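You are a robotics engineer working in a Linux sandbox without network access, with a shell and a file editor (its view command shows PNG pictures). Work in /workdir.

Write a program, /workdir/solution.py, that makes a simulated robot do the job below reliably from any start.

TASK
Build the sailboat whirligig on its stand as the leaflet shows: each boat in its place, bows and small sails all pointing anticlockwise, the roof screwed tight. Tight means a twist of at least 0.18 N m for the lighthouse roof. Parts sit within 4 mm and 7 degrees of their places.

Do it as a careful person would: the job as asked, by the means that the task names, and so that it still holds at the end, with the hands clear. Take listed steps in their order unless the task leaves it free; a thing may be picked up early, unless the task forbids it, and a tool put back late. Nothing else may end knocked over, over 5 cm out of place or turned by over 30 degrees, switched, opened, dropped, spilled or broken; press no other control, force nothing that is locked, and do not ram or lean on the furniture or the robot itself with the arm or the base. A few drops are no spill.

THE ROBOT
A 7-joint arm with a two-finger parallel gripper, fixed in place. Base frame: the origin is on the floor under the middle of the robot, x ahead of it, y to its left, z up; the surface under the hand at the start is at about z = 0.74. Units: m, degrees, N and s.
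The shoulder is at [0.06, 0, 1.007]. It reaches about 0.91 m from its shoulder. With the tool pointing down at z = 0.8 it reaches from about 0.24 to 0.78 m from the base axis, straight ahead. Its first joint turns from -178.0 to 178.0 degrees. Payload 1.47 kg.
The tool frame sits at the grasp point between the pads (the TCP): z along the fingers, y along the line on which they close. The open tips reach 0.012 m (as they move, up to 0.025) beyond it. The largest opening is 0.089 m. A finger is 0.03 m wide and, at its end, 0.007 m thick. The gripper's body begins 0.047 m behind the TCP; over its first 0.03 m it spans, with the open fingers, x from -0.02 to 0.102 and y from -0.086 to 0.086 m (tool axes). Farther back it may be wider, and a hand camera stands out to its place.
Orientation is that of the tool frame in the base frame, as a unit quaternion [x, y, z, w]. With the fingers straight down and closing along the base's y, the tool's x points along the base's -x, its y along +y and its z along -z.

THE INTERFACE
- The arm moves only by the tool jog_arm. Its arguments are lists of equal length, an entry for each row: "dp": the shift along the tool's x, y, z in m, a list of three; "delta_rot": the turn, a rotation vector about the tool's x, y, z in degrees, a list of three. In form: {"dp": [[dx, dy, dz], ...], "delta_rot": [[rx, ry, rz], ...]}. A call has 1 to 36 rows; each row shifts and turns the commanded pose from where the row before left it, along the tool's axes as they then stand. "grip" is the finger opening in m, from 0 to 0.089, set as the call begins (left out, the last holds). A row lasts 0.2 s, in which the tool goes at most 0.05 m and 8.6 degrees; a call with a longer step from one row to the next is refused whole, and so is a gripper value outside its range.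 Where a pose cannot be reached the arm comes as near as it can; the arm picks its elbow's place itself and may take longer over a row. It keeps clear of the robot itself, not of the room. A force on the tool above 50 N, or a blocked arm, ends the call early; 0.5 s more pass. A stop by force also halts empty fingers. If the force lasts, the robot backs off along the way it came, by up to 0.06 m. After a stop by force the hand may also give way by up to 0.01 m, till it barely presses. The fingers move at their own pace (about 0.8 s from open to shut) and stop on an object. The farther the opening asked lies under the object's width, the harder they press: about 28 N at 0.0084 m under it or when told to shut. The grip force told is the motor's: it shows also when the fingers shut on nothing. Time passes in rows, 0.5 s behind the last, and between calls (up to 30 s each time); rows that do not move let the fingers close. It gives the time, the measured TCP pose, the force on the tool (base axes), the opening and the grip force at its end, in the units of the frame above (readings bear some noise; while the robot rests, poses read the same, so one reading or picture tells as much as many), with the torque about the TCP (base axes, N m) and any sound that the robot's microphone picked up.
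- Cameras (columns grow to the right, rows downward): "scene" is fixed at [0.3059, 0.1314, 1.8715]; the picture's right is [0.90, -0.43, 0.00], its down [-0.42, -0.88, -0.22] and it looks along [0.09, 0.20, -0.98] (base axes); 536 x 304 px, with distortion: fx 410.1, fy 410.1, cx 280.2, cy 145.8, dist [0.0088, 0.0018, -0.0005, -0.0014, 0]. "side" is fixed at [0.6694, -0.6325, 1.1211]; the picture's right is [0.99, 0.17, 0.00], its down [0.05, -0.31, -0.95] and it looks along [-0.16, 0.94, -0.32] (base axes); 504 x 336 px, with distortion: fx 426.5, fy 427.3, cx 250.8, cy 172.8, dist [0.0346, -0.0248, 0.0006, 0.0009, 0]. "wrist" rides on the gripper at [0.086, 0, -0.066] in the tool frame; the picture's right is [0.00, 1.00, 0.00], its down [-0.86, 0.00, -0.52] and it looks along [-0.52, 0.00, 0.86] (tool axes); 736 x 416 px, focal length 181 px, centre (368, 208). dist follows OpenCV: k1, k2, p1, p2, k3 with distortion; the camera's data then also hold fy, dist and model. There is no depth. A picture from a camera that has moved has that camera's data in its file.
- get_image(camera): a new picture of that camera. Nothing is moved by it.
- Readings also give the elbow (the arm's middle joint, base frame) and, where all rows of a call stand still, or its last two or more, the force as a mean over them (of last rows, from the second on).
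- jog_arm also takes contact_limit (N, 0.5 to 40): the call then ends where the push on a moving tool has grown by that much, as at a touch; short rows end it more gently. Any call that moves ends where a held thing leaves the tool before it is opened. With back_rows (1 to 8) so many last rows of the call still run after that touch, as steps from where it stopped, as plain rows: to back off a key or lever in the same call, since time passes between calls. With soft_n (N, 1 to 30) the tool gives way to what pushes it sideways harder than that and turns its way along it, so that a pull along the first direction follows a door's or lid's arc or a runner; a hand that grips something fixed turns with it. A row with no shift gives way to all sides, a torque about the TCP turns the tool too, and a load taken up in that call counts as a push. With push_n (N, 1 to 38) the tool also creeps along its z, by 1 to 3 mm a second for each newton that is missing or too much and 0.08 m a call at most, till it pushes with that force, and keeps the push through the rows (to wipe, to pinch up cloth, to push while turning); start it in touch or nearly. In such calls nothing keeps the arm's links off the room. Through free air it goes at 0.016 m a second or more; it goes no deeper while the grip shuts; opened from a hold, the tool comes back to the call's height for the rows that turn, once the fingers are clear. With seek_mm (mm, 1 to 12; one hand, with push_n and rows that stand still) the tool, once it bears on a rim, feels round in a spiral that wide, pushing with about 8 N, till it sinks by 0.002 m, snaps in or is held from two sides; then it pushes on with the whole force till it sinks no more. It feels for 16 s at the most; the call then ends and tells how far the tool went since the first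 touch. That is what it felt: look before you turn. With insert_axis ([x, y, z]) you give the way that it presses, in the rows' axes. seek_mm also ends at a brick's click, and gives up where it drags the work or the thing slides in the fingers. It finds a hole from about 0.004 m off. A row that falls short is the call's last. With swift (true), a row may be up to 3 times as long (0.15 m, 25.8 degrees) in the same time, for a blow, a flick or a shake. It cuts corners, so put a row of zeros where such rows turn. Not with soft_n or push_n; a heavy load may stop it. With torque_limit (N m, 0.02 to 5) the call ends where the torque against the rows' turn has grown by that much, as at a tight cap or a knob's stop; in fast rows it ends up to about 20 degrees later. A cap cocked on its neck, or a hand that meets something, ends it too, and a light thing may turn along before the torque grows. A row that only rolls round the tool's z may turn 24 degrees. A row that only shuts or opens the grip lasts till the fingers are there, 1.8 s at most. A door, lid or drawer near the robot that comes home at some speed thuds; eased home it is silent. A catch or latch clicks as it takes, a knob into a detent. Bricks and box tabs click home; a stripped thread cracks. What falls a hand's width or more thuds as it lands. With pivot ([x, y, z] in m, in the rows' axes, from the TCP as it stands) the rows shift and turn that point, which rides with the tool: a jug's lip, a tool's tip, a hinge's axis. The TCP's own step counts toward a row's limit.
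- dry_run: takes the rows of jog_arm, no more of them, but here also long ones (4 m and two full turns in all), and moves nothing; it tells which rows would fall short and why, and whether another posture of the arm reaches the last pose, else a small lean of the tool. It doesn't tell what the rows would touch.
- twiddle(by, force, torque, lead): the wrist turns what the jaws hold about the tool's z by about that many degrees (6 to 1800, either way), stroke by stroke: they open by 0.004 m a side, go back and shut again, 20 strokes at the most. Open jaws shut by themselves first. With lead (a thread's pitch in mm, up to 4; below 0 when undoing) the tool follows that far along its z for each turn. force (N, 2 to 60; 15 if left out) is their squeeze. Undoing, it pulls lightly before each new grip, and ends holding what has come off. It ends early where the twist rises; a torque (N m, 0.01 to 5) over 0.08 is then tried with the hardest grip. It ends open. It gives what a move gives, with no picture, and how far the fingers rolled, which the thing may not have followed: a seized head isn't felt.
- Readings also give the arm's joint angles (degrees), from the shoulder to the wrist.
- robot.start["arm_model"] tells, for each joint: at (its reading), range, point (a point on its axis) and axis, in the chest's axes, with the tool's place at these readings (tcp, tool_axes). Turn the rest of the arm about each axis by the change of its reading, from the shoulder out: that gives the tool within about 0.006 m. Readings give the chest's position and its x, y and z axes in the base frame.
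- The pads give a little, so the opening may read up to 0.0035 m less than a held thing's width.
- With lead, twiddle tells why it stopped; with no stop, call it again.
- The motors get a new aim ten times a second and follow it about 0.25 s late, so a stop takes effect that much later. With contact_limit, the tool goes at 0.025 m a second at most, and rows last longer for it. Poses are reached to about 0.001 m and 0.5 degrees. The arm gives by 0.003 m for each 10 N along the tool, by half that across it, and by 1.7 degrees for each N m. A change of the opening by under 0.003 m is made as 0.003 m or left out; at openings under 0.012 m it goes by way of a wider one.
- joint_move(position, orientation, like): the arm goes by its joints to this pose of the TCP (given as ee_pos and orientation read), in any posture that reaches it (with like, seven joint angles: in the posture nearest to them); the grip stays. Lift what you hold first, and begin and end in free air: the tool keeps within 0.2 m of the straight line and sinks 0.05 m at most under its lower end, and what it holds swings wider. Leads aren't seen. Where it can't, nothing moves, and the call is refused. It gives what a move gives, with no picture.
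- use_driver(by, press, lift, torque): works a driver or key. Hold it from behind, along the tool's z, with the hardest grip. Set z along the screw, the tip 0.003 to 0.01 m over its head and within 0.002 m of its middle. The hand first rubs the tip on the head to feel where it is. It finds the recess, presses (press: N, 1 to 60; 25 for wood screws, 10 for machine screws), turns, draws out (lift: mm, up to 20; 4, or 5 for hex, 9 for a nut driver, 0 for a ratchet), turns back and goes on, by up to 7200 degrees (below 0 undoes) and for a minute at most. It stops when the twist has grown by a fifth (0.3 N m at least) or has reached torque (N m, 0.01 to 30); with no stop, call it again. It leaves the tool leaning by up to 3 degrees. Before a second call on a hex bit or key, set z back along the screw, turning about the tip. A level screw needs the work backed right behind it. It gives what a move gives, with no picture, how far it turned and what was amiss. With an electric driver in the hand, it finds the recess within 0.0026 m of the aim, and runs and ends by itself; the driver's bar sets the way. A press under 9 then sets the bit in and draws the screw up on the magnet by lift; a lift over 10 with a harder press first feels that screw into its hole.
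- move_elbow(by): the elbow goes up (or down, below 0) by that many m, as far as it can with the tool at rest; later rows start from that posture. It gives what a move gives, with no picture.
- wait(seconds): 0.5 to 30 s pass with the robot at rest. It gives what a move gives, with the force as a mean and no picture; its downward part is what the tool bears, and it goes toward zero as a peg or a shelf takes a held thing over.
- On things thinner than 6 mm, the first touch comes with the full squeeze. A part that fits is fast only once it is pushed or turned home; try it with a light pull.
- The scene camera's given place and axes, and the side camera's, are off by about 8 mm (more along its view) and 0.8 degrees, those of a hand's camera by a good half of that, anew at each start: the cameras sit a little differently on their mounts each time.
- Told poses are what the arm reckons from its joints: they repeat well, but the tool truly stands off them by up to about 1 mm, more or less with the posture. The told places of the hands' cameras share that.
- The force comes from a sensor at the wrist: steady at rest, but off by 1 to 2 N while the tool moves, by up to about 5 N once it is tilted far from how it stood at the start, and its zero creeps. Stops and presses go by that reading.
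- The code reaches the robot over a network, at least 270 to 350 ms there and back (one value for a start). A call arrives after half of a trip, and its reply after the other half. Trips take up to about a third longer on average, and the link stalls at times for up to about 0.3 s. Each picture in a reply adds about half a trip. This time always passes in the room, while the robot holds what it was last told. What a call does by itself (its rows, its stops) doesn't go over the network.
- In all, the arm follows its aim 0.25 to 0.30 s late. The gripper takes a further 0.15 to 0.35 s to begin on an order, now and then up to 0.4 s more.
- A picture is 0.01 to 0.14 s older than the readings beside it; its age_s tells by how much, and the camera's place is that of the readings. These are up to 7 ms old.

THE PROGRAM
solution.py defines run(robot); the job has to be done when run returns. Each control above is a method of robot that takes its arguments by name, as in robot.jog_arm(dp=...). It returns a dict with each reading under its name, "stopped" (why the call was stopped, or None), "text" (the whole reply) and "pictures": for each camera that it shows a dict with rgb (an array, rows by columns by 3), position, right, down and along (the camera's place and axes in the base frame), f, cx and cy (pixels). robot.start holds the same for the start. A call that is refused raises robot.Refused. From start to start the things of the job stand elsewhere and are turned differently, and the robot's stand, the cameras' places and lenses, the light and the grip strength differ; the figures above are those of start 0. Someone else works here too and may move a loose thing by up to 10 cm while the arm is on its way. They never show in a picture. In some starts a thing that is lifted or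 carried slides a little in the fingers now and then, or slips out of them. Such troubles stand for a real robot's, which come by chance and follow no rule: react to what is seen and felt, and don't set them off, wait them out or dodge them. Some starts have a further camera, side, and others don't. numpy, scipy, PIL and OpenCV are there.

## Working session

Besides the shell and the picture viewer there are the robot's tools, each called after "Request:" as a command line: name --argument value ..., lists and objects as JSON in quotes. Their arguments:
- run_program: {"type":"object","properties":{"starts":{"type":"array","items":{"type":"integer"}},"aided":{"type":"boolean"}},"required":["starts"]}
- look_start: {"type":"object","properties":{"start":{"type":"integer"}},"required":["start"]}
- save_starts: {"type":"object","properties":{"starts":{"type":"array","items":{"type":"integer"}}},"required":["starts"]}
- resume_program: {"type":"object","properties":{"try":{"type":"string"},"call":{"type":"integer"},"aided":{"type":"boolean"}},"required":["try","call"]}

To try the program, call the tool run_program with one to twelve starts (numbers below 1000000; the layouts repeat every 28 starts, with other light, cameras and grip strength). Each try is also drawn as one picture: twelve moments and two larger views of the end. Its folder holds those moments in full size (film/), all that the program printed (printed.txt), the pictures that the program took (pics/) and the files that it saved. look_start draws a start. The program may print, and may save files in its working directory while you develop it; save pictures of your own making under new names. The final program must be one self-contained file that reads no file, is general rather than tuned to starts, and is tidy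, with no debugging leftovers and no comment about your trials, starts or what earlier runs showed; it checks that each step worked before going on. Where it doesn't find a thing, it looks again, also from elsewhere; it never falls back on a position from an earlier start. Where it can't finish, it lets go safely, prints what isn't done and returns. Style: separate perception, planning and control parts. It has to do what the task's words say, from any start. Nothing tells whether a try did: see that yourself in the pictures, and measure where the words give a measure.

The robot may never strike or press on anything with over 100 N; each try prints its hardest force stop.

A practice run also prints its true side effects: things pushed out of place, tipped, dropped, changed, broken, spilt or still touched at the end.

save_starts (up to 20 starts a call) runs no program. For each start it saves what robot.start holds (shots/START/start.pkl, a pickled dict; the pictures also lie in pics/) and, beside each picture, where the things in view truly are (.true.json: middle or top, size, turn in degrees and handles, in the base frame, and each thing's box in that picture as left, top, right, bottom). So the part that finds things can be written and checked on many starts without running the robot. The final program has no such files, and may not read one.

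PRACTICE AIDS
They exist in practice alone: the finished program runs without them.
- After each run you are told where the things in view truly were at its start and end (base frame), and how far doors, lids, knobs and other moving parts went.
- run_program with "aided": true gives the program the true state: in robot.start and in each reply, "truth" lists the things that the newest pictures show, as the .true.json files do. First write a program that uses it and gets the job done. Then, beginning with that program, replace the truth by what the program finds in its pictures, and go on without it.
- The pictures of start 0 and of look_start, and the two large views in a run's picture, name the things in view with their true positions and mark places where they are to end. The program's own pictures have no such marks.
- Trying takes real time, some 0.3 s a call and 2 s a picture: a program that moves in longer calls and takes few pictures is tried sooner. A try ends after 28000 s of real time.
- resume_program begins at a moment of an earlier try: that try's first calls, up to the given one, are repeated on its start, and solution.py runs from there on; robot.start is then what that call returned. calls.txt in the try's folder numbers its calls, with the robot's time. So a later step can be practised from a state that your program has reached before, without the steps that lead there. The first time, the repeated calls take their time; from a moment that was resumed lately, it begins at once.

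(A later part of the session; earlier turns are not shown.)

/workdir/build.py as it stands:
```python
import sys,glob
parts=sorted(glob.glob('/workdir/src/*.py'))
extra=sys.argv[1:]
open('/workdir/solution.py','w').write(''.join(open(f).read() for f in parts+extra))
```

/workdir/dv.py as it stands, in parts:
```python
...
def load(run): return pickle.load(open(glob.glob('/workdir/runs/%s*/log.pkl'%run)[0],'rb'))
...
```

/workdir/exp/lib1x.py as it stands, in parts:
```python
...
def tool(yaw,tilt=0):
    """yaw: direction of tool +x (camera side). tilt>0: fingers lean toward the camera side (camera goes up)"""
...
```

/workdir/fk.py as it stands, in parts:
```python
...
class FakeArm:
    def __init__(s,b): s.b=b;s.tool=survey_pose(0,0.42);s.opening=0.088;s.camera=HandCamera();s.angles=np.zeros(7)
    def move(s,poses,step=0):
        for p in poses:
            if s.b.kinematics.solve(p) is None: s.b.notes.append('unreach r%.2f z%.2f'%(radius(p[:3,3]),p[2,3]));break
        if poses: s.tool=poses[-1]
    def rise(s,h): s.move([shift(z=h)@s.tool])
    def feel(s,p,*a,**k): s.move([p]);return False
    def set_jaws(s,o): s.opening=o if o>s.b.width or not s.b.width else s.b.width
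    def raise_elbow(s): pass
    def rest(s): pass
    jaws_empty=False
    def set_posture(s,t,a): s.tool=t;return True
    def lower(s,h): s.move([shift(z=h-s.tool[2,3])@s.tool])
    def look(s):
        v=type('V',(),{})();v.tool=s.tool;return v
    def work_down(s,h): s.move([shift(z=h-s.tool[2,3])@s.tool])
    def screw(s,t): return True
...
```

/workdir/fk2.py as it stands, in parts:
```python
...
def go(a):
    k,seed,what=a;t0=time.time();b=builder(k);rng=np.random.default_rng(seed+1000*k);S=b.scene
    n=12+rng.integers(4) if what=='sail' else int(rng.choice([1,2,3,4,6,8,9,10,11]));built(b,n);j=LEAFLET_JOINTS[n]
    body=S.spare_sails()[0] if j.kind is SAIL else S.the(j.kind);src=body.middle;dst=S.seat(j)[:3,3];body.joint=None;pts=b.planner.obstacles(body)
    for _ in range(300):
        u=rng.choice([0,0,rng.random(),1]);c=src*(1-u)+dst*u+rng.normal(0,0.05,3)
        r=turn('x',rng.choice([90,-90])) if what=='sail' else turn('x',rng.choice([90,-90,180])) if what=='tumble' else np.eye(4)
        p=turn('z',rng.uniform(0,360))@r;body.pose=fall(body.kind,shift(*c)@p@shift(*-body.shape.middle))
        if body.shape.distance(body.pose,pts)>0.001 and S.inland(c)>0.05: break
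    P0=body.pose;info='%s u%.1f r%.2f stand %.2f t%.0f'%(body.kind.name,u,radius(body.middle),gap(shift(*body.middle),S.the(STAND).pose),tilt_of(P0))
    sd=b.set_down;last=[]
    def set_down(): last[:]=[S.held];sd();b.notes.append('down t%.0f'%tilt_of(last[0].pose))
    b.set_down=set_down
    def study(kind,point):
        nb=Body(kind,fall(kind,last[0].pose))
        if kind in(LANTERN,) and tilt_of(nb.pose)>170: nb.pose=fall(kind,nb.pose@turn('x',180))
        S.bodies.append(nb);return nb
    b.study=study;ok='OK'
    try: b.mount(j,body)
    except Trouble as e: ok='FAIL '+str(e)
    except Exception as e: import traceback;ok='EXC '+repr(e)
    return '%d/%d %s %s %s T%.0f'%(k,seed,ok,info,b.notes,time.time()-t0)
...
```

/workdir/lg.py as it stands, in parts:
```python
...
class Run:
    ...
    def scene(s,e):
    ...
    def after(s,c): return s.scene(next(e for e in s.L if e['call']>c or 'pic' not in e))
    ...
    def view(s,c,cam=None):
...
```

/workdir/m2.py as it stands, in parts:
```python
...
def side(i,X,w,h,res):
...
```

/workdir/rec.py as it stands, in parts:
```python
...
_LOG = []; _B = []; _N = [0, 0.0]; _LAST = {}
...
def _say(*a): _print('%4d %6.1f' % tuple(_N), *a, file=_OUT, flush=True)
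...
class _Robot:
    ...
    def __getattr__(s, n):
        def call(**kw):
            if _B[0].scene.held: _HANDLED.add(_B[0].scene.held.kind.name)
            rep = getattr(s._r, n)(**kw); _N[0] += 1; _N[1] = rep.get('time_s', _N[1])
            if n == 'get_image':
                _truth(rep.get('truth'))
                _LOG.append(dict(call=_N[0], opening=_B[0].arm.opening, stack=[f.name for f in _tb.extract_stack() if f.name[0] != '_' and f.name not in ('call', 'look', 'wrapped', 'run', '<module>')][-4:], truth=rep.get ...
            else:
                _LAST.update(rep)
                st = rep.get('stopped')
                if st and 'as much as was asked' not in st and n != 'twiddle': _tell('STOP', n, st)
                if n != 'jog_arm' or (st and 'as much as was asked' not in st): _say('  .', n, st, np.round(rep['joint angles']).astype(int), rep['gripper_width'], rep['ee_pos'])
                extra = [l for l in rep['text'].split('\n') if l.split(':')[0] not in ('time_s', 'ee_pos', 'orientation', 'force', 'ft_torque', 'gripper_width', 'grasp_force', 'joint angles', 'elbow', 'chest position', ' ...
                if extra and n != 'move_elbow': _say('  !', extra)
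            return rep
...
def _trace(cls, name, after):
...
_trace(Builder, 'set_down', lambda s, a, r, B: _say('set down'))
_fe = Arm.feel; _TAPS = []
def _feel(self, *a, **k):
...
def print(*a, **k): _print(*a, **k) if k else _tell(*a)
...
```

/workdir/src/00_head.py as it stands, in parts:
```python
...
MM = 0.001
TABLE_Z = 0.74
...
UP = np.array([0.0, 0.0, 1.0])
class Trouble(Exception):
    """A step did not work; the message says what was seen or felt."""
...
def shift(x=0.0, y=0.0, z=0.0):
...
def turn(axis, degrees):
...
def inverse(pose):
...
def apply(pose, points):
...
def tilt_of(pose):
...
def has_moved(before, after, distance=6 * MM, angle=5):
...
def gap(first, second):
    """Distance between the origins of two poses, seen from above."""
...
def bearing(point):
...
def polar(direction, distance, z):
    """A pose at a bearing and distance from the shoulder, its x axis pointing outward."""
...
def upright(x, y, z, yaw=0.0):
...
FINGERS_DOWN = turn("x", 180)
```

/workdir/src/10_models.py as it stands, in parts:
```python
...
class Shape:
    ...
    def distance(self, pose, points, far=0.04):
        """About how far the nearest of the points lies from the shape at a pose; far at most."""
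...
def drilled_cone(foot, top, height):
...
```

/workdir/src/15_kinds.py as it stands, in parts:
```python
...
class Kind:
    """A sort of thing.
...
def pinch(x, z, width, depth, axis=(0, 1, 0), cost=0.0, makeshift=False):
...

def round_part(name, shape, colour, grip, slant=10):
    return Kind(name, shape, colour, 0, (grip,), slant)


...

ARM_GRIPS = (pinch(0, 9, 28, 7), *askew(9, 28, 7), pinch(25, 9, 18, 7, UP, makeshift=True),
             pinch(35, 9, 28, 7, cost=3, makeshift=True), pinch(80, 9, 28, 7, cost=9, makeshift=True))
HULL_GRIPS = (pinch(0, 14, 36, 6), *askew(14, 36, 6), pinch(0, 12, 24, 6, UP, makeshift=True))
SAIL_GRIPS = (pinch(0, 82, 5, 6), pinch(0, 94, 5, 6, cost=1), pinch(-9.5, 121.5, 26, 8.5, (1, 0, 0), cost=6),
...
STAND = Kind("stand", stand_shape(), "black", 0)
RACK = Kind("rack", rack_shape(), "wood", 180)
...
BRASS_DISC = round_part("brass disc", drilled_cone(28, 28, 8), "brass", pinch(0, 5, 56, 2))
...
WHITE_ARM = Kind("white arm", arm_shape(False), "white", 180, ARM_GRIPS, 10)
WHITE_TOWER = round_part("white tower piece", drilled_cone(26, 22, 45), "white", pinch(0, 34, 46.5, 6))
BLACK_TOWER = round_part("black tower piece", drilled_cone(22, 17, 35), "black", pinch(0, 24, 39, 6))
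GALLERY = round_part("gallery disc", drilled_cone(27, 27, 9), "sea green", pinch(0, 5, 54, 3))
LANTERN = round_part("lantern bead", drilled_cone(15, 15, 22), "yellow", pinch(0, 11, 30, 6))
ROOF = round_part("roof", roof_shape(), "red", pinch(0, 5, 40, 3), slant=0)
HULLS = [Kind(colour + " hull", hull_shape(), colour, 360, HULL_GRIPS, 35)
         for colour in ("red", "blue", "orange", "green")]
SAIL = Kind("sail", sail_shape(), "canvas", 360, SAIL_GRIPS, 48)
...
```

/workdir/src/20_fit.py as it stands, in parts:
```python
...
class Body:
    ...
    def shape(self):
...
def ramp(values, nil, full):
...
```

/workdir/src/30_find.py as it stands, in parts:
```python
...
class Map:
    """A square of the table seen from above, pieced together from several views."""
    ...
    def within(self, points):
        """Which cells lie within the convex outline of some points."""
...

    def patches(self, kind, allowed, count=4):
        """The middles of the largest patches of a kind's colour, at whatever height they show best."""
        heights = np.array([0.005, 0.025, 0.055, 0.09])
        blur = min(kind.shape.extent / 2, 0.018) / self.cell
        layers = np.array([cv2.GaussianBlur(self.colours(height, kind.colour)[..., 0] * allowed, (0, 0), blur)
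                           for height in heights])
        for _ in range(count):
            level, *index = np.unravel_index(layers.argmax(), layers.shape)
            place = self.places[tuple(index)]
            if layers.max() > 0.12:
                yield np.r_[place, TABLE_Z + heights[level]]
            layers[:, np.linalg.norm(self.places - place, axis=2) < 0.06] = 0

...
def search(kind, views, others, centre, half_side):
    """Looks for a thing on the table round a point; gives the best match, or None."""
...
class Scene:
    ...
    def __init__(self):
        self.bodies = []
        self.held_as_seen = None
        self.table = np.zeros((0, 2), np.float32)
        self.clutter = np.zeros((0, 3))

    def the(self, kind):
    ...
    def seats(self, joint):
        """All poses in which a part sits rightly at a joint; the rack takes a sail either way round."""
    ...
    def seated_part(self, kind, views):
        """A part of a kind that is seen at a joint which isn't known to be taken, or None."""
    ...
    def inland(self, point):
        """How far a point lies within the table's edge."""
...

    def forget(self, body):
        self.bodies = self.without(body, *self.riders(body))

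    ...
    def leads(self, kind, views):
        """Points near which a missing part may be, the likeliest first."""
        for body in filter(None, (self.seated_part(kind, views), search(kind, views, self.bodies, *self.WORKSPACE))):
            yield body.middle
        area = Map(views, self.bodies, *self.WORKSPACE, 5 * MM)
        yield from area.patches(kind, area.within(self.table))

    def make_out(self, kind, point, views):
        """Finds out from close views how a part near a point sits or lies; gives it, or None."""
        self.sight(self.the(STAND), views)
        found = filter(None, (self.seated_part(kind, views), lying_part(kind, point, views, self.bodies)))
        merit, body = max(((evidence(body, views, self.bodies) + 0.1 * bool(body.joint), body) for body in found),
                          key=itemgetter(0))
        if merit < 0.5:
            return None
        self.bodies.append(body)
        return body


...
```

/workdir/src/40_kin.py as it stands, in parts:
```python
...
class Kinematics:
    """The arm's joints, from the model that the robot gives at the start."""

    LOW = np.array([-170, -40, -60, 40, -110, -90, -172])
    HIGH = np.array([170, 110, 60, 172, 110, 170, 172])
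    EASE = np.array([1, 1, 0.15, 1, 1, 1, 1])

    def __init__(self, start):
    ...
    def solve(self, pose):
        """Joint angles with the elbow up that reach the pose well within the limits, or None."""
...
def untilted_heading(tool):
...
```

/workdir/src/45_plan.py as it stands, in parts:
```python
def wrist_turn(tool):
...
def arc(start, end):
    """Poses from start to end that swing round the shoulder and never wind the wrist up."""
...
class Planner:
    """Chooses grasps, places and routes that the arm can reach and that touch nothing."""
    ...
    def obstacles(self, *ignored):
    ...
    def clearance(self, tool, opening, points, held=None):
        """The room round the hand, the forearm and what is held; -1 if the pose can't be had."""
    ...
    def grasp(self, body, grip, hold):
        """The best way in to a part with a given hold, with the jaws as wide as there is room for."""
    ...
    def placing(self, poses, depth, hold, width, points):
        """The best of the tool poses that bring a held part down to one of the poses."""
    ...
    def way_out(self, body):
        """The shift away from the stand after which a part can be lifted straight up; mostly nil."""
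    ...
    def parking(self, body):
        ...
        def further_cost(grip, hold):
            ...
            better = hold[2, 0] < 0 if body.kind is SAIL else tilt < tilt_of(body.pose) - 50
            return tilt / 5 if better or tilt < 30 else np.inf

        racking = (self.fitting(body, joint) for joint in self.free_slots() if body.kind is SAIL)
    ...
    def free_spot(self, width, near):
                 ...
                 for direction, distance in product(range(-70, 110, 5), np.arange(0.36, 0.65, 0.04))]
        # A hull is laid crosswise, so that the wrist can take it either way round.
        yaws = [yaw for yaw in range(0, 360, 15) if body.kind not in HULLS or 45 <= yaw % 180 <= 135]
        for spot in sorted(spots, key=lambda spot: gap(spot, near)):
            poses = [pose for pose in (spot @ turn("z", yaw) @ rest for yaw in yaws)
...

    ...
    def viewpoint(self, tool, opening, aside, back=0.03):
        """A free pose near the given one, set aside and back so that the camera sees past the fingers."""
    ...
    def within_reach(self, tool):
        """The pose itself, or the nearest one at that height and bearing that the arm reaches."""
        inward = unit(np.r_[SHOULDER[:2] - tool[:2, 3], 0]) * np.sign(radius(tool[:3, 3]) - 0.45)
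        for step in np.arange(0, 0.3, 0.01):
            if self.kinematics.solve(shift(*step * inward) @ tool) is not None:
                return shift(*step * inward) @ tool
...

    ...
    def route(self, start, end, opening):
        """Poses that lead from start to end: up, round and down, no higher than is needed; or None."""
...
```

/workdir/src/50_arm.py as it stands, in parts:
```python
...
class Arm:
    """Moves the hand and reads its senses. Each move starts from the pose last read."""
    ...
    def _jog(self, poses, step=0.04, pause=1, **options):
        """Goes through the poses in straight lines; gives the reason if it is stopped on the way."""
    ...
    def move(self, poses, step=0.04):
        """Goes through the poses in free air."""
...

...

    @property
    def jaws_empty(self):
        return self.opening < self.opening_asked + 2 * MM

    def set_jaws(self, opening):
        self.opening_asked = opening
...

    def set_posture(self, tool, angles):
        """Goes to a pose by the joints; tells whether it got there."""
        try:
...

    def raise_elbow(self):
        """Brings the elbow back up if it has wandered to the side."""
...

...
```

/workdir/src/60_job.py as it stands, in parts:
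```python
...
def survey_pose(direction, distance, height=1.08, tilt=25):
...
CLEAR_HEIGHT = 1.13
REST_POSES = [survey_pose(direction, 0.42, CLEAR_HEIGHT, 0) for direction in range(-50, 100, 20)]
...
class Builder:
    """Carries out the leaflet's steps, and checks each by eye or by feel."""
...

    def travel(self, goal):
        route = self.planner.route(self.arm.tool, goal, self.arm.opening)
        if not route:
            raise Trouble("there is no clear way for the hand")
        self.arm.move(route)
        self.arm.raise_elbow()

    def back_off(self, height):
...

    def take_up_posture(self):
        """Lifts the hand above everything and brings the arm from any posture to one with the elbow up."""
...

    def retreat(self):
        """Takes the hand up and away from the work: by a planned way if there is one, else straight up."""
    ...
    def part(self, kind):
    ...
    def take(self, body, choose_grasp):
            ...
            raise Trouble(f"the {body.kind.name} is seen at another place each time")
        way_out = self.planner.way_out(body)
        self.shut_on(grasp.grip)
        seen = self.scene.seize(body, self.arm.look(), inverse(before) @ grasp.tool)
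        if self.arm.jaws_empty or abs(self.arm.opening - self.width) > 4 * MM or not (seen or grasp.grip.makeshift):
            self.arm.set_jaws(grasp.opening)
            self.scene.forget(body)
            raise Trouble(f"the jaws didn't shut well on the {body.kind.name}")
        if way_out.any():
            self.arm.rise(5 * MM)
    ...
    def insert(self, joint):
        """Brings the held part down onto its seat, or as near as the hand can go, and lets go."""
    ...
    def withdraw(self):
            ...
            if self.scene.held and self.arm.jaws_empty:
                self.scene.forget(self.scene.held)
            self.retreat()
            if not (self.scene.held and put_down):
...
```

```bash
cd /workdir && export OMP_NUM_THREADS=1 OPENBLAS_NUM_THREADS=1; cat > /tmp/t3.py <<'E'
import sys;sys.path.insert(0,'/workdir')
from lg import *
K=Kinematics(pickle.load(open('shots/0/start.pkl','rb')))
for tilt in (0,25,55,-35):
  for z in (0.76,0.85,0.95,1.08):
    print(tilt,z,[(r,(lambda a:None if a is None else a[[1,3,5]].round().astype(int).tolist())(K.solve(survey_pose(0,r,z,tilt)))) for r in (0.22,0.26,0.30,0.36,0.44,0.52)])
print()
R=Run('023_start2')
for c,e in list(R.E.items())[-6:]: v=R.view(c);print(c,e['stack'],v.tool[:3,3],round(wrist_turn(v.tool)))
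print(R.L[-1]['table'].round(2).tolist())
R=Run('023_start19')
for c,e in list(R.E.items())[-6:]: v=R.view(c);print(c,e['stack'],v.tool[:3,3],round(wrist_turn(v.tool)))
print([(n,p[:3,3].round(2).tolist()) for n,p,h,m in R.L[-1]['bodies']]);print(R.L[-1]['table'].round(2).tolist())
E
python3 /tmp/t3.py | cut -c1-900; grep -E "^ (19[7-9]|2[0-9][0-9]) " runs/023_start19/trace.txt | grep -v "^.* \. " | cut -c1-150 | tail
```

```text
0 0.76 [(0.22, None), (0.26, [-10, 171, 19]), (0.3, [-3, 164, 20]), (0.36, [6, 152, 23]), (0.44, [17, 135, 28]), (0.52, [28, 117, 35])]
0 0.85 [(0.22, None), (0.26, [-33, 167, 45]), (0.3, [-23, 160, 42]), (0.36, [-10, 149, 41]), (0.44, [4, 133, 43]), (0.52, [18, 115, 48])]
0 0.95 [(0.22, None), (0.26, None), (0.3, [-33, 150, 63]), (0.36, [-20, 140, 60]), (0.44, [-4, 125, 60]), (0.52, [10, 107, 63])]
0 1.08 [(0.22, None), (0.26, None), (0.3, [-35, 129, 85]), (0.36, [-23, 121, 82]), (0.44, [-8, 107, 81]), (0.52, [8, 88, 83])]
25 0.76 [(0.22, None), (0.26, None), (0.3, None), (0.36, [8, 169, -22]), (0.44, [16, 154, -15]), (0.52, [24, 138, -7])]
25 0.85 [(0.22, None), (0.26, None), (0.3, None), (0.36, [-20, 170, 5]), (0.44, [-4, 155, 4]), (0.52, [9, 139, 8])]
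25 0.95 [(0.22, None), (0.26, None), (0.3, None), (0.36, [-38, 162, 31]), (0.44, [-19, 149, 25]), (0.52, [-3, 133, 25])]
25 1.08 [(0.22, None), (0.26, None), (0.3, None), (0.36, None), (0.44, [-26, 133, 49]), (0.52, [-11, 119, 47])]
55 0.76 [(0.22, None), (0.26, None), (0.3, None), (0.36, None), (0.44, [42, 157, -75]), (0.52, [42, 144, -61])]
55 0.85 [(0.22, None), (0.26, None), (0.3, None), (0.36, None), (0.44, [16, 166, -57]), (0.52, [22, 152, -48])]
55 0.95 [(0.22, None), (0.26, None), (0.3, None), (0.36, None), (0.44, [-15, 169, -29]), (0.52, [0, 154, -28])]
55 1.08 [(0.22, None), (0.26, None), (0.3, None), (0.36, None), (0.44, [-38, 159, 4]), (0.52, [-19, 146, -2])]
-35 0.76 [(0.22, [8, 149, 58]), (0.26, [14, 140, 61]), (0.3, [19, 132, 64]), (0.36, [27, 118, 70]), (0.44, [39, 97, 79]), (0.52, [55, 68, 92])]
-35 0.85 [(0.22, [-7, 146, 76]), (0.26, [0, 138, 77]), (0.3, [7, 130, 78]), (0.36, [17, 116, 82]), (0.44, [31, 95, 89]), (0.52, [49, 65, 101])]
-35 0.95 [(0.22, [-17, 137, 95]), (0.26, [-9, 130, 94]), (0.3, [-2, 122, 95]), (0.36, [10, 108, 97]), (0.44, [25, 86, 103]), (0.52, [47, 52, 116])]
-35 1.08 [(0.22, [-20, 119, 116]), (0.26, [-12, 112, 116]), (0.3, [-5, 104, 116]), (0.36, [7, 90, 118]), (0.44, [26, 63, 125]), (0.52, None)]

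155 ['track_down', 'study', 'look_round', 'look_from'] [ 0.3041 -0.3802  0.8854] -132
157 ['track_down', 'study', 'look_round', 'look_from'] [ 0.3293 -0.4138  0.8856] -43
159 ['track_down', 'study', 'look_round', 'look_from'] [ 0.3632 -0.3891  0.8865] 43
161 ['track_down', 'study', 'look_round', 'look_from'] [ 0.3392 -0.3548  0.8855] 132
164 ['track_down', 'study', 'look_round', 'look_from'] [-0.0451  0.2362  0.8942] -127
166 ['track_down', 'study', 'look_round', 'look_from'] [-0.0613  0.2513  0.8919] -41
[[0.9599999785423279, 0.49000000953674316], [0.9599999785423279, 0.5400000214576721], [0.9399999976158142, 0.5400000214576721], [0.8100000023841858, 0.5400000214576721], [0.7799999713897705, 0.5400000214576721], [0.2800000011920929, 0.5400000214576721], [0.2800000011920929, 0.5400000214576721], [0.27000001072883606, 0.17000000178813934], [0.27000001072883606, -0.7400000095367432], [0.2800000011920929, -0.7400000095367432], [0.5299999713897705, -0.7400000095367432], [0.800000011920929, -0.75], [0.8199999928474426, -0.75], [0.8999999761581421, -0.7400000095367432], [0.9599999785423279, -0.6000000238418579], [0.9599999785423279, -0.5099999904632568]]
239 ['track_down', 'study', 'look_round', 'look_from'] [ 0.248  -0.2373  0.8927] 131
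243 ['track_down', 'study', 'look_round', 'look_from'] [ 0.705  -0.1611  0.8788] -133
245 ['track_down', 'study', 'look_round', 'look_from'] [ 0.7366 -0.1675  0.8798] -44
247 ['track_down', 'study', 'look_round', 'look_from'] [ 0.7448 -0.127   0.8809] 44
249 ['track_down', 'study', 'look_round', 'look_from'] [ 0.7138 -0.1198  0.88  ] 133
252 ['track_down', 'study', 'look_round', 'look_from'] [ 0.6361 -0.3823  0.929 ] -134
[('stand', [0.43, 0.07, 0.74]), ('teal arm', [0.45, 0.22, 0.74]), ('blue hull', [0.33, -0.47, 0.74]), ('green hull', [0.5, -0.23, 0.74]), ('rack', [0.56, 0.41, 0.74]), ('leaflet', [0.77, 0.03, 0.74]), ('brass disc', [0.69, -0.02, 0.74]), ('gallery disc', [0.56, -0.0, 0.74]), ('white tower piece', [0.46, -0.4, 0.74]), ('roof', [0.36, -0.21, 0.74]), ('lantern bead', [0.51, -0.29, 0.74]), ('sail', [0.66, 0.4, 0.75]), ('sail', [0.6, 0.41, 0.75]), ('sail', [0.53, 0.42, 0.75]), ('sail', [0.46, 0.43, 0.75]), ('red hull', [0.68, -0.16, 0.76]), ('orange hull', [0.4, -0.27, 0.74]), ('white arm', [0.91, 0.48, 0.88])]
[[0.9599999785423279, 0.5799999833106995], [0.9599999785423279, 0.6399999856948853], [0.8999999761581421, 0.6399999856948853], [0.7400000095367432, 0.6399999856948853], [0.2800000011920929, 0.6399999856948853], [0.2800000011920929, 0.6299999952316284], [0.25999999046325684, 0.019999999552965164], [0.25999999046325684, -0.3700000047683716], [0.25999999046325684, -0.38999998569488525], [0.2800000011920929, -0.6399999856948853], [0.8600000143051147, -0.6399999856948853], [0.8799999952316284, -0.6399999856948853], [0.949999988079071, -0.47999998927116394], [0.9599999785423279, -0.3799999952316284]]
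 221  686.7  mounted sail 0.1 yaw -0.0
 221  686.7  mounted sail 0.4 yaw -0.0
 221  686.7  mounted sail 0.5 yaw -0.0
 221  686.7  mounted sail -0.2 yaw -0.0
 252  864.6 Traceback (most recent call last):
 252  864.6 END cpu 259 real 717
```

```bash
cd /workdir && grep -l "left the tool" runs/*/printed.txt runs/*/trace.txt 2>/dev/null | cut -d/ -f2 | sort -u | tr '\n' ' '; echo; for f in $(grep -l "left the tool" runs/*/trace.txt); do echo $f; grep -E "seize|  \. jog_arm.*left the tool" $f | grep -B1 "left the tool" | sed -E 's/ off .*tilt/ tilt/; s/the held thing.*measured one//' | cut -c1-150 | grep -v '^--'; done; grep -c "out of reach" runs/022*/trace.txt runs/020*/trace.txt
```

```text
020_start6 022_start10 022_start17 022_start24 022_start6 
runs/020_start6/trace.txt
 329  921.0  seize sail True tilt 0 [ 29  20   8 112  -4  48 -78]
 331  924.4   . jog_arm stopped in row 1:  [ 28  14   9 108  -3  58 -79] 0.0 [0.4837, 0.318, 0.9193]
runs/022_start10/trace.txt
  42  158.1  seize brass disc True tilt 0 [ -8  20  -3 129   2  32   2]
  44  162.5   . jog_arm stopped in row 6:  [ -7   0  -4 117   0  64   4] 0.0441 [0.5184, -0.0859, 0.9673]
runs/022_start17/trace.txt
 159  416.1  seize black tower piece True tilt 0 [-21  37 -24 100  20  47  -9]
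 160  418.3   . jog_arm stopped in row 5:  [-19  32 -26  99  16  54  -7] 0.0272 [0.4949, -0.3862, 0.842]
runs/022_start24/trace.txt
  99  297.4  seize white tower piece True tilt 0 [-22  25   3 115  -1  40  -4]
 100  300.4   . jog_arm stopped in row 7:  [-22  19   3 113  -1  48  -4] 0.0345 [0.5567, -0.1773, 0.8512]
 215  627.7  seize lantern bead True tilt 0 [-28  47  -9  82   9  52  -5]
 216  630.4   . jog_arm stopped in row 5:  [-28  42 -10  81   8  59  -4] 0.0175 [0.5824, -0.3674, 0.8295]
runs/022_start6/trace.txt
 150  413.7  seize lantern bead True tilt 0 [-16  54 -14  71  14  57  -3]
 152  419.0   . jog_arm stopped in row 8:  [-17  41 -15  57  10  83   0] 0.018 [0.6544, -0.276, 0.9838]
 305  957.1  seize orange hull True tilt 0 [-26  49 -15  78  14  54 -84]
 306  960.0   . jog_arm stopped in row 6:  [-26  45 -16  77  13  60 -84] 0.024 [0.5825, -0.3879, 0.8271]
runs/022_start10/trace.txt:0
runs/022_start13/trace.txt:6
runs/022_start17/trace.txt:0
runs/022_start18/trace.txt:0
runs/022_start21/trace.txt:0
runs/022_start24/trace.txt:6
runs/022_start6/trace.txt:0
runs/022_start7/trace.txt:0
runs/020_start1/trace.txt:0
runs/020_start2/trace.txt:0
runs/020_start3/trace.txt:1
runs/020_start4/trace.txt:0
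runs/020_start5/trace.txt:0
runs/020_start6/trace.txt:0
```

```bash
cd /workdir && export OMP_NUM_THREADS=1 OPENBLAS_NUM_THREADS=1; cat > /tmp/t4.py <<'E'
import sys;sys.path.insert(0,'/workdir')
from lg import *
R=Run('023_start19');S=R.after(252);K=Kinematics(pickle.load(open('shots/19/start.pkl','rb')));P=Planner(K,S)
t=R.view(252).tool;pts=P.obstacles()
print(P.clearance(t,0.088,pts),K.solve(t), len(S.clutter))
c=apply(t,(-0.03,0,0));print(c)
pose=upright(*c[:2],0.905,bearing(c))@turn('z',-45)@FINGERS_DOWN
e=P.viewpoint(pose,0.088,0,-0.03);print(e[:3,3],P.clearance(e,0.088,pts),K.solve(e))
for p in arc(t,e): q=P.within_reach(p);print(p[:3,3],P.clearance(q,0.088,pts),K.solve(q))
print(P.route(t,e,0.088) is None)
E
python3 /tmp/t4.py | cut -c1-200; tail -4 runs/023_start19/calls.txt; grep -A24 Traceback runs/023_start19/trace.txt | tail -12 | cut -c1-120; grep -A12 "truly\|white" /dev/null; python3 - <<'E'
import sys;sys.path.insert(0,'/workdir')
from lg import *
R=Run('023_start19')
for c,e in R.E.items():
    if 165<c<182 or c>220: print(c,e['stack'][-3:],np.round(R.view(c).tool[:3,3],2),[(t['centre'],t['tilt']) for t in e['truth'] if 'white cross' in t['name']],[p[:3,3].round(2) for n,p,h,m in e['bodies'] if n=='white arm'])
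E
```

```text
0.04 [-33.6164  52.9687   0.0011  44.2494   0.1404  82.7158 133.7394] 0
[ 0.6654 -0.3757  0.9291]
[ 0.6389 -0.3829  0.93  ] 0.04 [-33.482   54.6109  -0.0004  41.1802   0.0048  84.1831  43.3448]
[ 0.6365 -0.3824  0.9291] 0.04 [-33.6003  53.1632   0.0009  43.8856   0.1234  82.8903 122.4397]
[ 0.6368 -0.3824  0.9293] 0.04 [-33.5841  53.3612   0.0007  43.5156   0.1065  83.0676 111.14  ]
[ 0.6372 -0.3825  0.9294] 0.04 [-33.5676  53.5623   0.0006  43.1396   0.0895  83.2475  99.8406]
[ 0.6375 -0.3826  0.9295] 0.04 [-33.5509  53.7666   0.0004  42.758    0.0725  83.43    88.5412]
[ 0.6379 -0.3827  0.9296] 0.04 [-33.534   53.9737   0.0002  42.3709   0.0556  83.615   77.2419]
[ 0.6382 -0.3827  0.9298] 0.04 [-33.5168  54.1836  -0.      41.9788   0.0387  83.8022  65.9428]
[ 0.6385 -0.3828  0.9299] 0.04 [-33.4995  54.396   -0.0002  41.5818   0.0217  83.9916  54.6438]
[ 0.6389 -0.3829  0.93  ] 0.04 [-33.482   54.6109  -0.0004  41.1802   0.0048  84.1831  43.3448]
False
249 838.6 s get_image
250 858.7 s jog_arm
251 864.6 s jog_arm
252 865.0 s get_image
  File "solution.py", line 1770, in study
    return self.scene.make_out(kind, point, self.look_round(point, point[2] + 0.11))
                                            ~~~~~~~~~~~~~~~^^^^^^^^^^^^^^^^^^^^^^^^
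  File "solution.py", line 1743, in look_round
    return [self.look_from(self.planner.viewpoint(pose, self.arm.opening, 0.0, -0.03)) for pose in poses]
            ~~~~~~~~~~~~~~^^^^^^^^^^^^^^^^^^^^^^^^^^^^^^^^^^^^^^^^^^^^^^^^^^^^^^^^^^^^
  File "solution.py", line 1736, in look_from
    self.travel(self.planner.within_reach(pose))
    ~~~~~~~~~~~^^^^^^^^^^^^^^^^^^^^^^^^^^^^^^^^^
  File "solution.py", line 1710, in travel
    raise Trouble("there is no clear way for the hand")
<run_path>.Trouble: there is no clear way for the hand
167 ['study', 'look_round', 'look_from'] [0.66 0.35 0.93] [([0.303, 0.445, 0.754], 90)] []
169 ['study', 'look_round', 'look_from'] [0.64 0.38 0.93] [([0.303, 0.445, 0.754], 90)] []
172 ['study', 'look_round', 'look_from'] [0.64 0.38 0.93] [([0.303, 0.445, 0.754], 90)] []
176 ['study', 'look_round', 'look_from'] [ 0.56 -0.27  0.89] [([0.303, 0.445, 0.754], 90)] [array([0.86, 0.49, 0.89])]
178 ['study', 'look_round', 'look_from'] [ 0.6  -0.29  0.89] [([0.303, 0.445, 0.754], 90)] [array([0.86, 0.49, 0.89])]
180 ['study', 'look_round', 'look_from'] [ 0.62 -0.25  0.89] [([0.303, 0.445, 0.754], 90)] [array([0.86, 0.49, 0.89])]
221 ['survey', 'look_from'] [ 0.54 -0.48  1.08] [([0.303, 0.445, 0.754], 90)] [array([0.86, 0.49, 0.89])]
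224 ['study', 'look_round', 'look_from'] [0.65 0.35 0.93] [([0.303, 0.445, 0.754], 90)] []
226 ['study', 'look_round', 'look_from'] [0.66 0.35 0.93] [([0.303, 0.445, 0.754], 90)] []
228 ['study', 'look_round', 'look_from'] [0.64 0.38 0.93] [([0.303, 0.445, 0.754], 90)] []
230 ['study', 'look_round', 'look_from'] [0.64 0.38 0.93] [([0.303, 0.445, 0.754], 90)] []
233 ['study', 'look_round', 'look_from'] [ 0.21 -0.26  0.89] [([0.303, 0.445, 0.754], 90)] [array([0.91, 0.48, 0.88])]
235 ['study', 'look_round', 'look_from'] [ 0.24 -0.3   0.89] [([0.303, 0.445, 0.754], 90)] [array([0.91, 0.48, 0.88])]
237 ['study', 'look_round', 'look_from'] [ 0.27 -0.27  0.89] [([0.303, 0.445, 0.754], 90)] [array([0.91, 0.48, 0.88])]
239 ['study', 'look_round', 'look_from'] [ 0.25 -0.24  0.89] [([0.303, 0.445, 0.754], 90)] [array([0.91, 0.48, 0.88])]
243 ['study', 'look_round', 'look_from'] [ 0.71 -0.16  0.88] [([0.303, 0.445, 0.754], 90)] [array([0.91, 0.48, 0.88])]
245 ['study', 'look_round', 'look_from'] [ 0.74 -0.17  0.88] [([0.303, 0.445, 0.754], 90)] [array([0.91, 0.48, 0.88])]
247 ['study', 'look_round', 'look_from'] [ 0.74 -0.13  0.88] [([0.303, 0.445, 0.754], 90)] [array([0.91, 0.48, 0.88])]
249 ['study', 'look_round', 'look_from'] [ 0.71 -0.12  0.88] [([0.303, 0.445, 0.754], 90)] [array([0.91, 0.48, 0.88])]
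252 ['study', 'look_round', 'look_from'] [ 0.64 -0.38  0.93] [([0.303, 0.445, 0.754], 90)] [array([0.91, 0.48, 0.88])]
```

```bash
cd /workdir && export OMP_NUM_THREADS=1 OPENBLAS_NUM_THREADS=1; cat > /tmp/t4.py <<'E'
import sys;sys.path.insert(0,'/workdir')
from lg import *
R=Run('023_start19');S=R.after(252);K=Kinematics(pickle.load(open('shots/19/start.pkl','rb')));P=Planner(K,S)
t=R.view(252).tool;pts=P.obstacles()
for r in (0.72,0.76,0.8,0.85,0.9,0.95,1.0,1.1):
    c=polar(-32,r,0.905)[:3,3]
    pose=upright(*c,bearing(c))@turn('z',-45)@FINGERS_DOWN
    e=P.viewpoint(pose,0.088,0,-0.03);print(r,e[:3,3],P.clearance(e,0.088,pts),P.route(t,P.within_reach(e),0.088) is None)
E
python3 /tmp/t4.py | cut -c1-200
```

```text
0.72 [ 0.6357 -0.3831  0.93  ] 0.04 False
0.76 [ 0.6363 -0.3822  0.93  ] 0.04 False
0.8 [ 0.6368 -0.3815  0.93  ] 0.04 False
0.85 [ 0.6373 -0.3806  0.93  ] 0.04 False
0.9 [ 0.6378 -0.3798  0.93  ] 0.04 False
0.95 [ 0.6382 -0.3791  0.93  ] 0.04 False
1.0 [ 0.908  -0.5299  1.145 ] -1.0 True
1.1 [ 0.9929 -0.5829  1.145 ] -1.0 True
```

```bash
cd /workdir && python3 - <<'E'
def sub(f,a,b,n=1):
    s=open(f).read();assert s.count(a)>=1,(f,a);open(f,'w').write(s.replace(a,b) if n==0 else s.replace(a,b,n))
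K='src/15_kinds.py';F='src/30_find.py';P='src/45_plan.py';J='src/60_job.py';A='src/50_arm.py'
sub('src/40_kin.py','60, 172, 110','60, 166, 110')
# grips
sub(K,'''def round_part(name, shape, colour, grip, slant=10):
    return Kind(name, shape, colour, 0, (grip,), slant)
''','''def by_the_faces(x, height):
    """The grip on top and underside, for a part that lies on its side."""
    return pinch(x, height / 2, height, 6, UP, makeshift=True)


def round_part(name, shape, colour, *grips, slant=10):
    return Kind(name, shape, colour, 0, grips, slant)
''')
sub(K,'pinch(25, 9, 18, 7, UP, makeshift=True)','by_the_faces(25, 18)')
sub(K,'pinch(0, 12, 24, 6, UP, makeshift=True))','by_the_faces(0, 24))')
sub(K,'''WHITE_TOWER = round_part("white tower piece", drilled_cone(26, 22, 45), "white", pinch(0, 34, 46.5, 6))''','''WHITE_TOWER = round_part("white tower piece", drilled_cone(26, 22, 45), "white",
                         pinch(0, 34, 46.5, 6), by_the_faces(0, 45))''')
sub(K,'''BLACK_TOWER = round_part("black tower piece", drilled_cone(22, 17, 35), "black", pinch(0, 24, 39, 6))''','''BLACK_TOWER = round_part("black tower piece", drilled_cone(22, 17, 35), "black",
                         pinch(0, 24, 39, 6), by_the_faces(0, 35))''')
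sub(K,'pinch(0, 11, 30, 6))','pinch(0, 11, 30, 6), by_the_faces(0, 22))')
# scene
sub(F,'''        self.held_as_seen = None
''','''        self.held_as_seen = None
        self.lost_near = {}
''')
sub(F,'''    def forget(self, body):
        self.bodies''','''    def forget(self, body, tool=None):
        """Notes that a part is no longer where it was; one that was held was lost near the tool."""
        self.lost_near[body.kind] = (tool if body.held else body.pose)[:2, 3]
        self.bodies''')
sub(F,'''        """Points near which a missing part may be, the likeliest first."""
        for body in filter(None, (self.seated_part(kind, views), search(kind, views, self.bodies, *self.WORKSPACE))):
            yield body.middle
        area = Map(views, self.bodies, *self.WORKSPACE, 5 * MM)
        yield from area.patches(kind, area.within(self.table))
''','''        """Points over the table near which a missing part may be, the likeliest first."""
        for body in (self.seated_part(kind, views), search(kind, views, self.bodies, *self.WORKSPACE)):
            if body and self.inland(body.middle) > 0:
                yield body.middle
        area = Map(views, self.bodies, *self.WORKSPACE, 5 * MM)
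        away = np.linalg.norm(area.places - self.lost_near.get(kind, area.places), axis=2)
        yield from area.patches(kind, area.within(self.table) * np.float32(ramp(away, 0.6, 0.1) + 0.6) / 1.6)

    def bears(self, body):
        """Whether the table or a known thing is there to bear a part."""
        skin = apply(body.pose, body.shape.skin)
        gaps = [skin[:, 2].min() - TABLE_Z] + [other.shape.distance(other.pose, skin) for other in self.bodies]
        return self.inland(body.middle) > -0.02 and min(gaps) < 0.01
''')
sub(F,'''        if merit < 0.5:
            return None''','''        if merit < 0.5 or not self.bears(body):
            return None''')
sub(F,'allowed, count=4):','allowed, count=5):')
sub(F,'''layers.max() > 0.12''','''layers.max() > 0.08''')
sub(J,'''                self.scene.forget(self.scene.held)
''','''                self.scene.forget(self.scene.held, self.arm.tool)
''')
sub(J,'''        if self.arm.jaws_empty or abs(self.arm.opening - self.width) > 4 * MM or not (seen or grasp.grip.makeshift):
            self.arm.set_jaws(grasp.opening)
            self.scene.forget(body)
''','''        if self.arm.jaws_empty or not -4 * MM < self.arm.opening - self.width < 8 * MM or not (seen or in_doubt):
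            self.arm.set_jaws(grasp.opening)
            self.scene.forget(body, self.arm.tool)
''')
sub(J,'''        way_out = self.planner.way_out(body)
''','''        way_out, in_doubt = self.planner.way_out(body), grasp.grip.makeshift or tilt_of(body.pose) > 20
''')
sub(J,'''        if way_out.any():''','''        self.width = max(self.width, self.arm.opening)
        if way_out.any():''')
# planner
sub(P,'np.arange(0, 0.3, 0.01):\n            if self.kinematics','np.arange(0, 0.6, 0.01):\n            if self.kinematics')
sub(P,'''            return tilt / 5 if better or tilt < 30 else np.inf
''','''            return tilt / 5 + (0 if better or tilt < 30 else 20)
''')
sub(P,'''        # A hull is laid crosswise, so that the wrist can take it either way round.
        yaws = [yaw for yaw in range(0, 360, 15) if body.kind not in HULLS or 45 <= yaw % 180 <= 135]
''','''        yaws = range(0, 360, 15)
        if (body.kind in HULLS and tilt_of(rest) < 20) or (body.kind is not SAIL and tilt_of(rest) > 45):
            # Laid crosswise, it can be taken either way round afterwards.
            yaws = [yaw for yaw in yaws if 45 <= (yaw + untilted_heading(rest @ hold)) % 180 <= 135]
''')
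# travel
sub(J,'''    def travel(self, goal):
        route''','''    def travel(self, goal):
        """Goes to a pose. Turns that could flip the wrist are made by the joints, high up."""
        leaning = min(tilt_of(self.arm.tool), tilt_of(goal)) < 140
        if self.arm.contorted or (leaning and has_moved(self.arm.tool, goal, 0.2, 20)):
            self.take_up_posture(self.planner.within_reach(shift(z=CLEAR_HEIGHT - goal[2, 3]) @ goal))
        route''')
s=open(J).read();i=s.index('    def take_up_posture');j=s.index('    def retreat')
s=s[:i]+'''    def take_up_posture(self, *poses):
        """Lifts the hand above everything and goes by the joints to one of the poses, or else to a rest pose."""
        with suppress(Trouble):
            self.back_off(CLEAR_HEIGHT - self.arm.tool[2, 3])
        for pose in [*poses, *sorted(REST_POSES, key=lambda pose: gap(pose, self.arm.tool))]:
            angles = self.kinematics.solve(pose)
            if angles is not None and self.arm.set_posture(pose, angles):
                return

'''+s[j:]
open(J,'w').write(s)
sub(A,'''    def raise_elbow(self):''','''    @property
    def contorted(self):
        return abs(self.angles[2]) > 75 or abs(self.angles[4]) > 120

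    def raise_elbow(self):''')
sub('fk.py','jaws_empty=False','jaws_empty=False;contorted=False')
sub('fk2.py','u=rng.choice([0,0,rng.random(),1])','u=rng.choice([0,0,0,0.3*rng.random(),rng.random()])')
sub('rec.py',"'joints allow'))","'joints allow', 'stops so far'))")
E
export OMP_NUM_THREADS=1 OPENBLAS_NUM_THREADS=1; time python3 fk2.py tumble 3 > /tmp/o.txt; grep -c OK /tmp/o.txt; grep -v OK /tmp/o.txt | cut -c1-200; time python3 fk2.py sail 2 > /tmp/o2.txt; grep -c OK /tmp/o2.txt; grep -v OK /tmp/o2.txt | cut -c1-160
```

```text
76
15/0 FAIL the teal arm can't be brought to its place teal arm u0.0 r0.38 stand 0.26 t90 ['reloc teal arm', 'down t90', 'reloc teal arm', 'down t90', 'reloc teal arm', 'down t90', 'reloc teal arm', 'do
16/0 FAIL the black tower piece can't be taken up where it lies black tower piece u0.0 r0.90 stand 0.60 t90 ['reloc black tower piece'] T1
21/0 FAIL the red hull can't be taken up where it lies red hull u0.3 r0.44 stand 0.11 t90 ['reloc red hull'] T0
1/1 FAIL the green hull can't be taken up where it lies green hull u0.0 r0.85 stand 0.54 t90 ['reloc green hull'] T1
4/1 FAIL the green hull can't be taken up where it lies green hull u0.0 r0.73 stand 0.64 t90 ['reloc green hull'] T1
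18/1 FAIL the orange hull can't be taken up where it lies orange hull u0.0 r0.53 stand 0.14 t90 ['reloc orange hull'] T0
20/2 FAIL the lantern bead can't be taken up where it lies lantern bead u0.0 r0.88 stand 0.37 t90 ['reloc lantern bead'] T1
25/2 FAIL the black tower piece can't be taken up where it lies black tower piece u0.0 r0.40 stand 0.09 t180 ['reloc black tower piece'] T3
48
5/0 FAIL the sail can't be brought to its place sail u0.0 r0.61 stand 0.30 t90 ['reloc sail', 'sail t28', 'down t90', 'reloc sail', 'down t90', 'reloc sail', 'd
17/0 FAIL the sail can't be taken up where it lies sail u0.0 r0.80 stand 0.51 t90 ['reloc sail'] T1
20/0 FAIL the sail can't be taken up where it lies sail u0.9 r0.68 stand 0.12 t90 ['reloc sail'] T0
22/0 FAIL the sail can't be taken up where it lies sail u0.0 r0.75 stand 0.38 t90 ['reloc sail'] T2
6/1 FAIL the sail can't be taken up where it lies sail u0.5 r0.34 stand 0.18 t90 ['reloc sail'] T2
12/1 FAIL there is no clear way for the hand sail u0.7 r0.40 stand 0.11 t90 ['reloc sail', 'sail t35', 'unreach r0.27 z0.77'] T8
21/1 FAIL the sail can't be taken up where it lies sail u0.8 r0.65 stand 0.13 t90 ['reloc sail'] T1
23/1 FAIL the sail can't be taken up where it lies sail u1.0 r0.66 stand 0.13 t90 ['reloc sail'] T1
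real	1m29.726s
user	2m51.808s
sys	0m0.707s

real	1m36.495s
user	3m1.524s
sys	0m2.774s
```

```bash
cd /workdir && cat > exp/e11.py <<'E'

_lu = Builder.line_up; _DROPPED = set(); _RNG = []
def _line_up(self, joint):
    if not _RNG: _RNG.append(np.random.default_rng(int(self.scene.the(STAND).pose[0, 3] * 1e5)))
    rng = _RNG[0]; body = self.scene.held
    if joint.base is not RACK and joint not in _DROPPED:
        _DROPPED.add(joint)
        if rng.random() < (0.75 if body.kind is SAIL else 0.15 if body.kind in (BRASS_DISC, GALLERY) else 0.45):
            tool = self.planner.placing(self.scene.seats(joint), joint.depth, inverse(body.pose), self.width, self.planner.obstacles())[1]
            route = self.planner.route(self.arm.tool, self.planner.viewpoint(shift(z=joint.depth) @ tool, self.arm.opening, 0.035), self.arm.opening)
            n = rng.integers(0, 9); self.arm.move(route[:n])
            self.arm._jog([route[min(n + 1, len(route) - 1)]], step=0.02, pause=3, grip=min(self.width + 0.012, 0.088)); self.arm.opening_asked = self.arm.opening
            raise Trouble('INJECTED %s at %s' % (body.kind.name, self.arm.tool[:3, 3].round(2)))
    return _lu(self, joint)
Builder.line_up = _line_up
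E
python3 - <<'E'
s=open('/workdir/rec.py').read()
s=s.replace("_fe = Arm.feel;","""def _made(s, a, r, B):
    T = [t for e in _LOG[-4:] for t in e['truth'] or () if all(w in t['name'].split() for w in a[0].name.split())]
    t = min(T[::-1], key=lambda t: round(np.linalg.norm(t['centre'] - (r.middle if r else a[1])), 2), default=None)
    _say('made out', a[0].name, 'lead', a[1], r and ('joint' if r.joint else '', r.middle, round(tilt_of(r.pose))), 'true', t and (t['centre'], t['tilt']))
_trace(Scene, 'make_out', _made)
_fe = Arm.feel;""")
open('/workdir/rec.py','w').write(s)
E
python3 build.py rec.py exp/e11.py && python3 -c "import solution"
```

```text
(no output)
```

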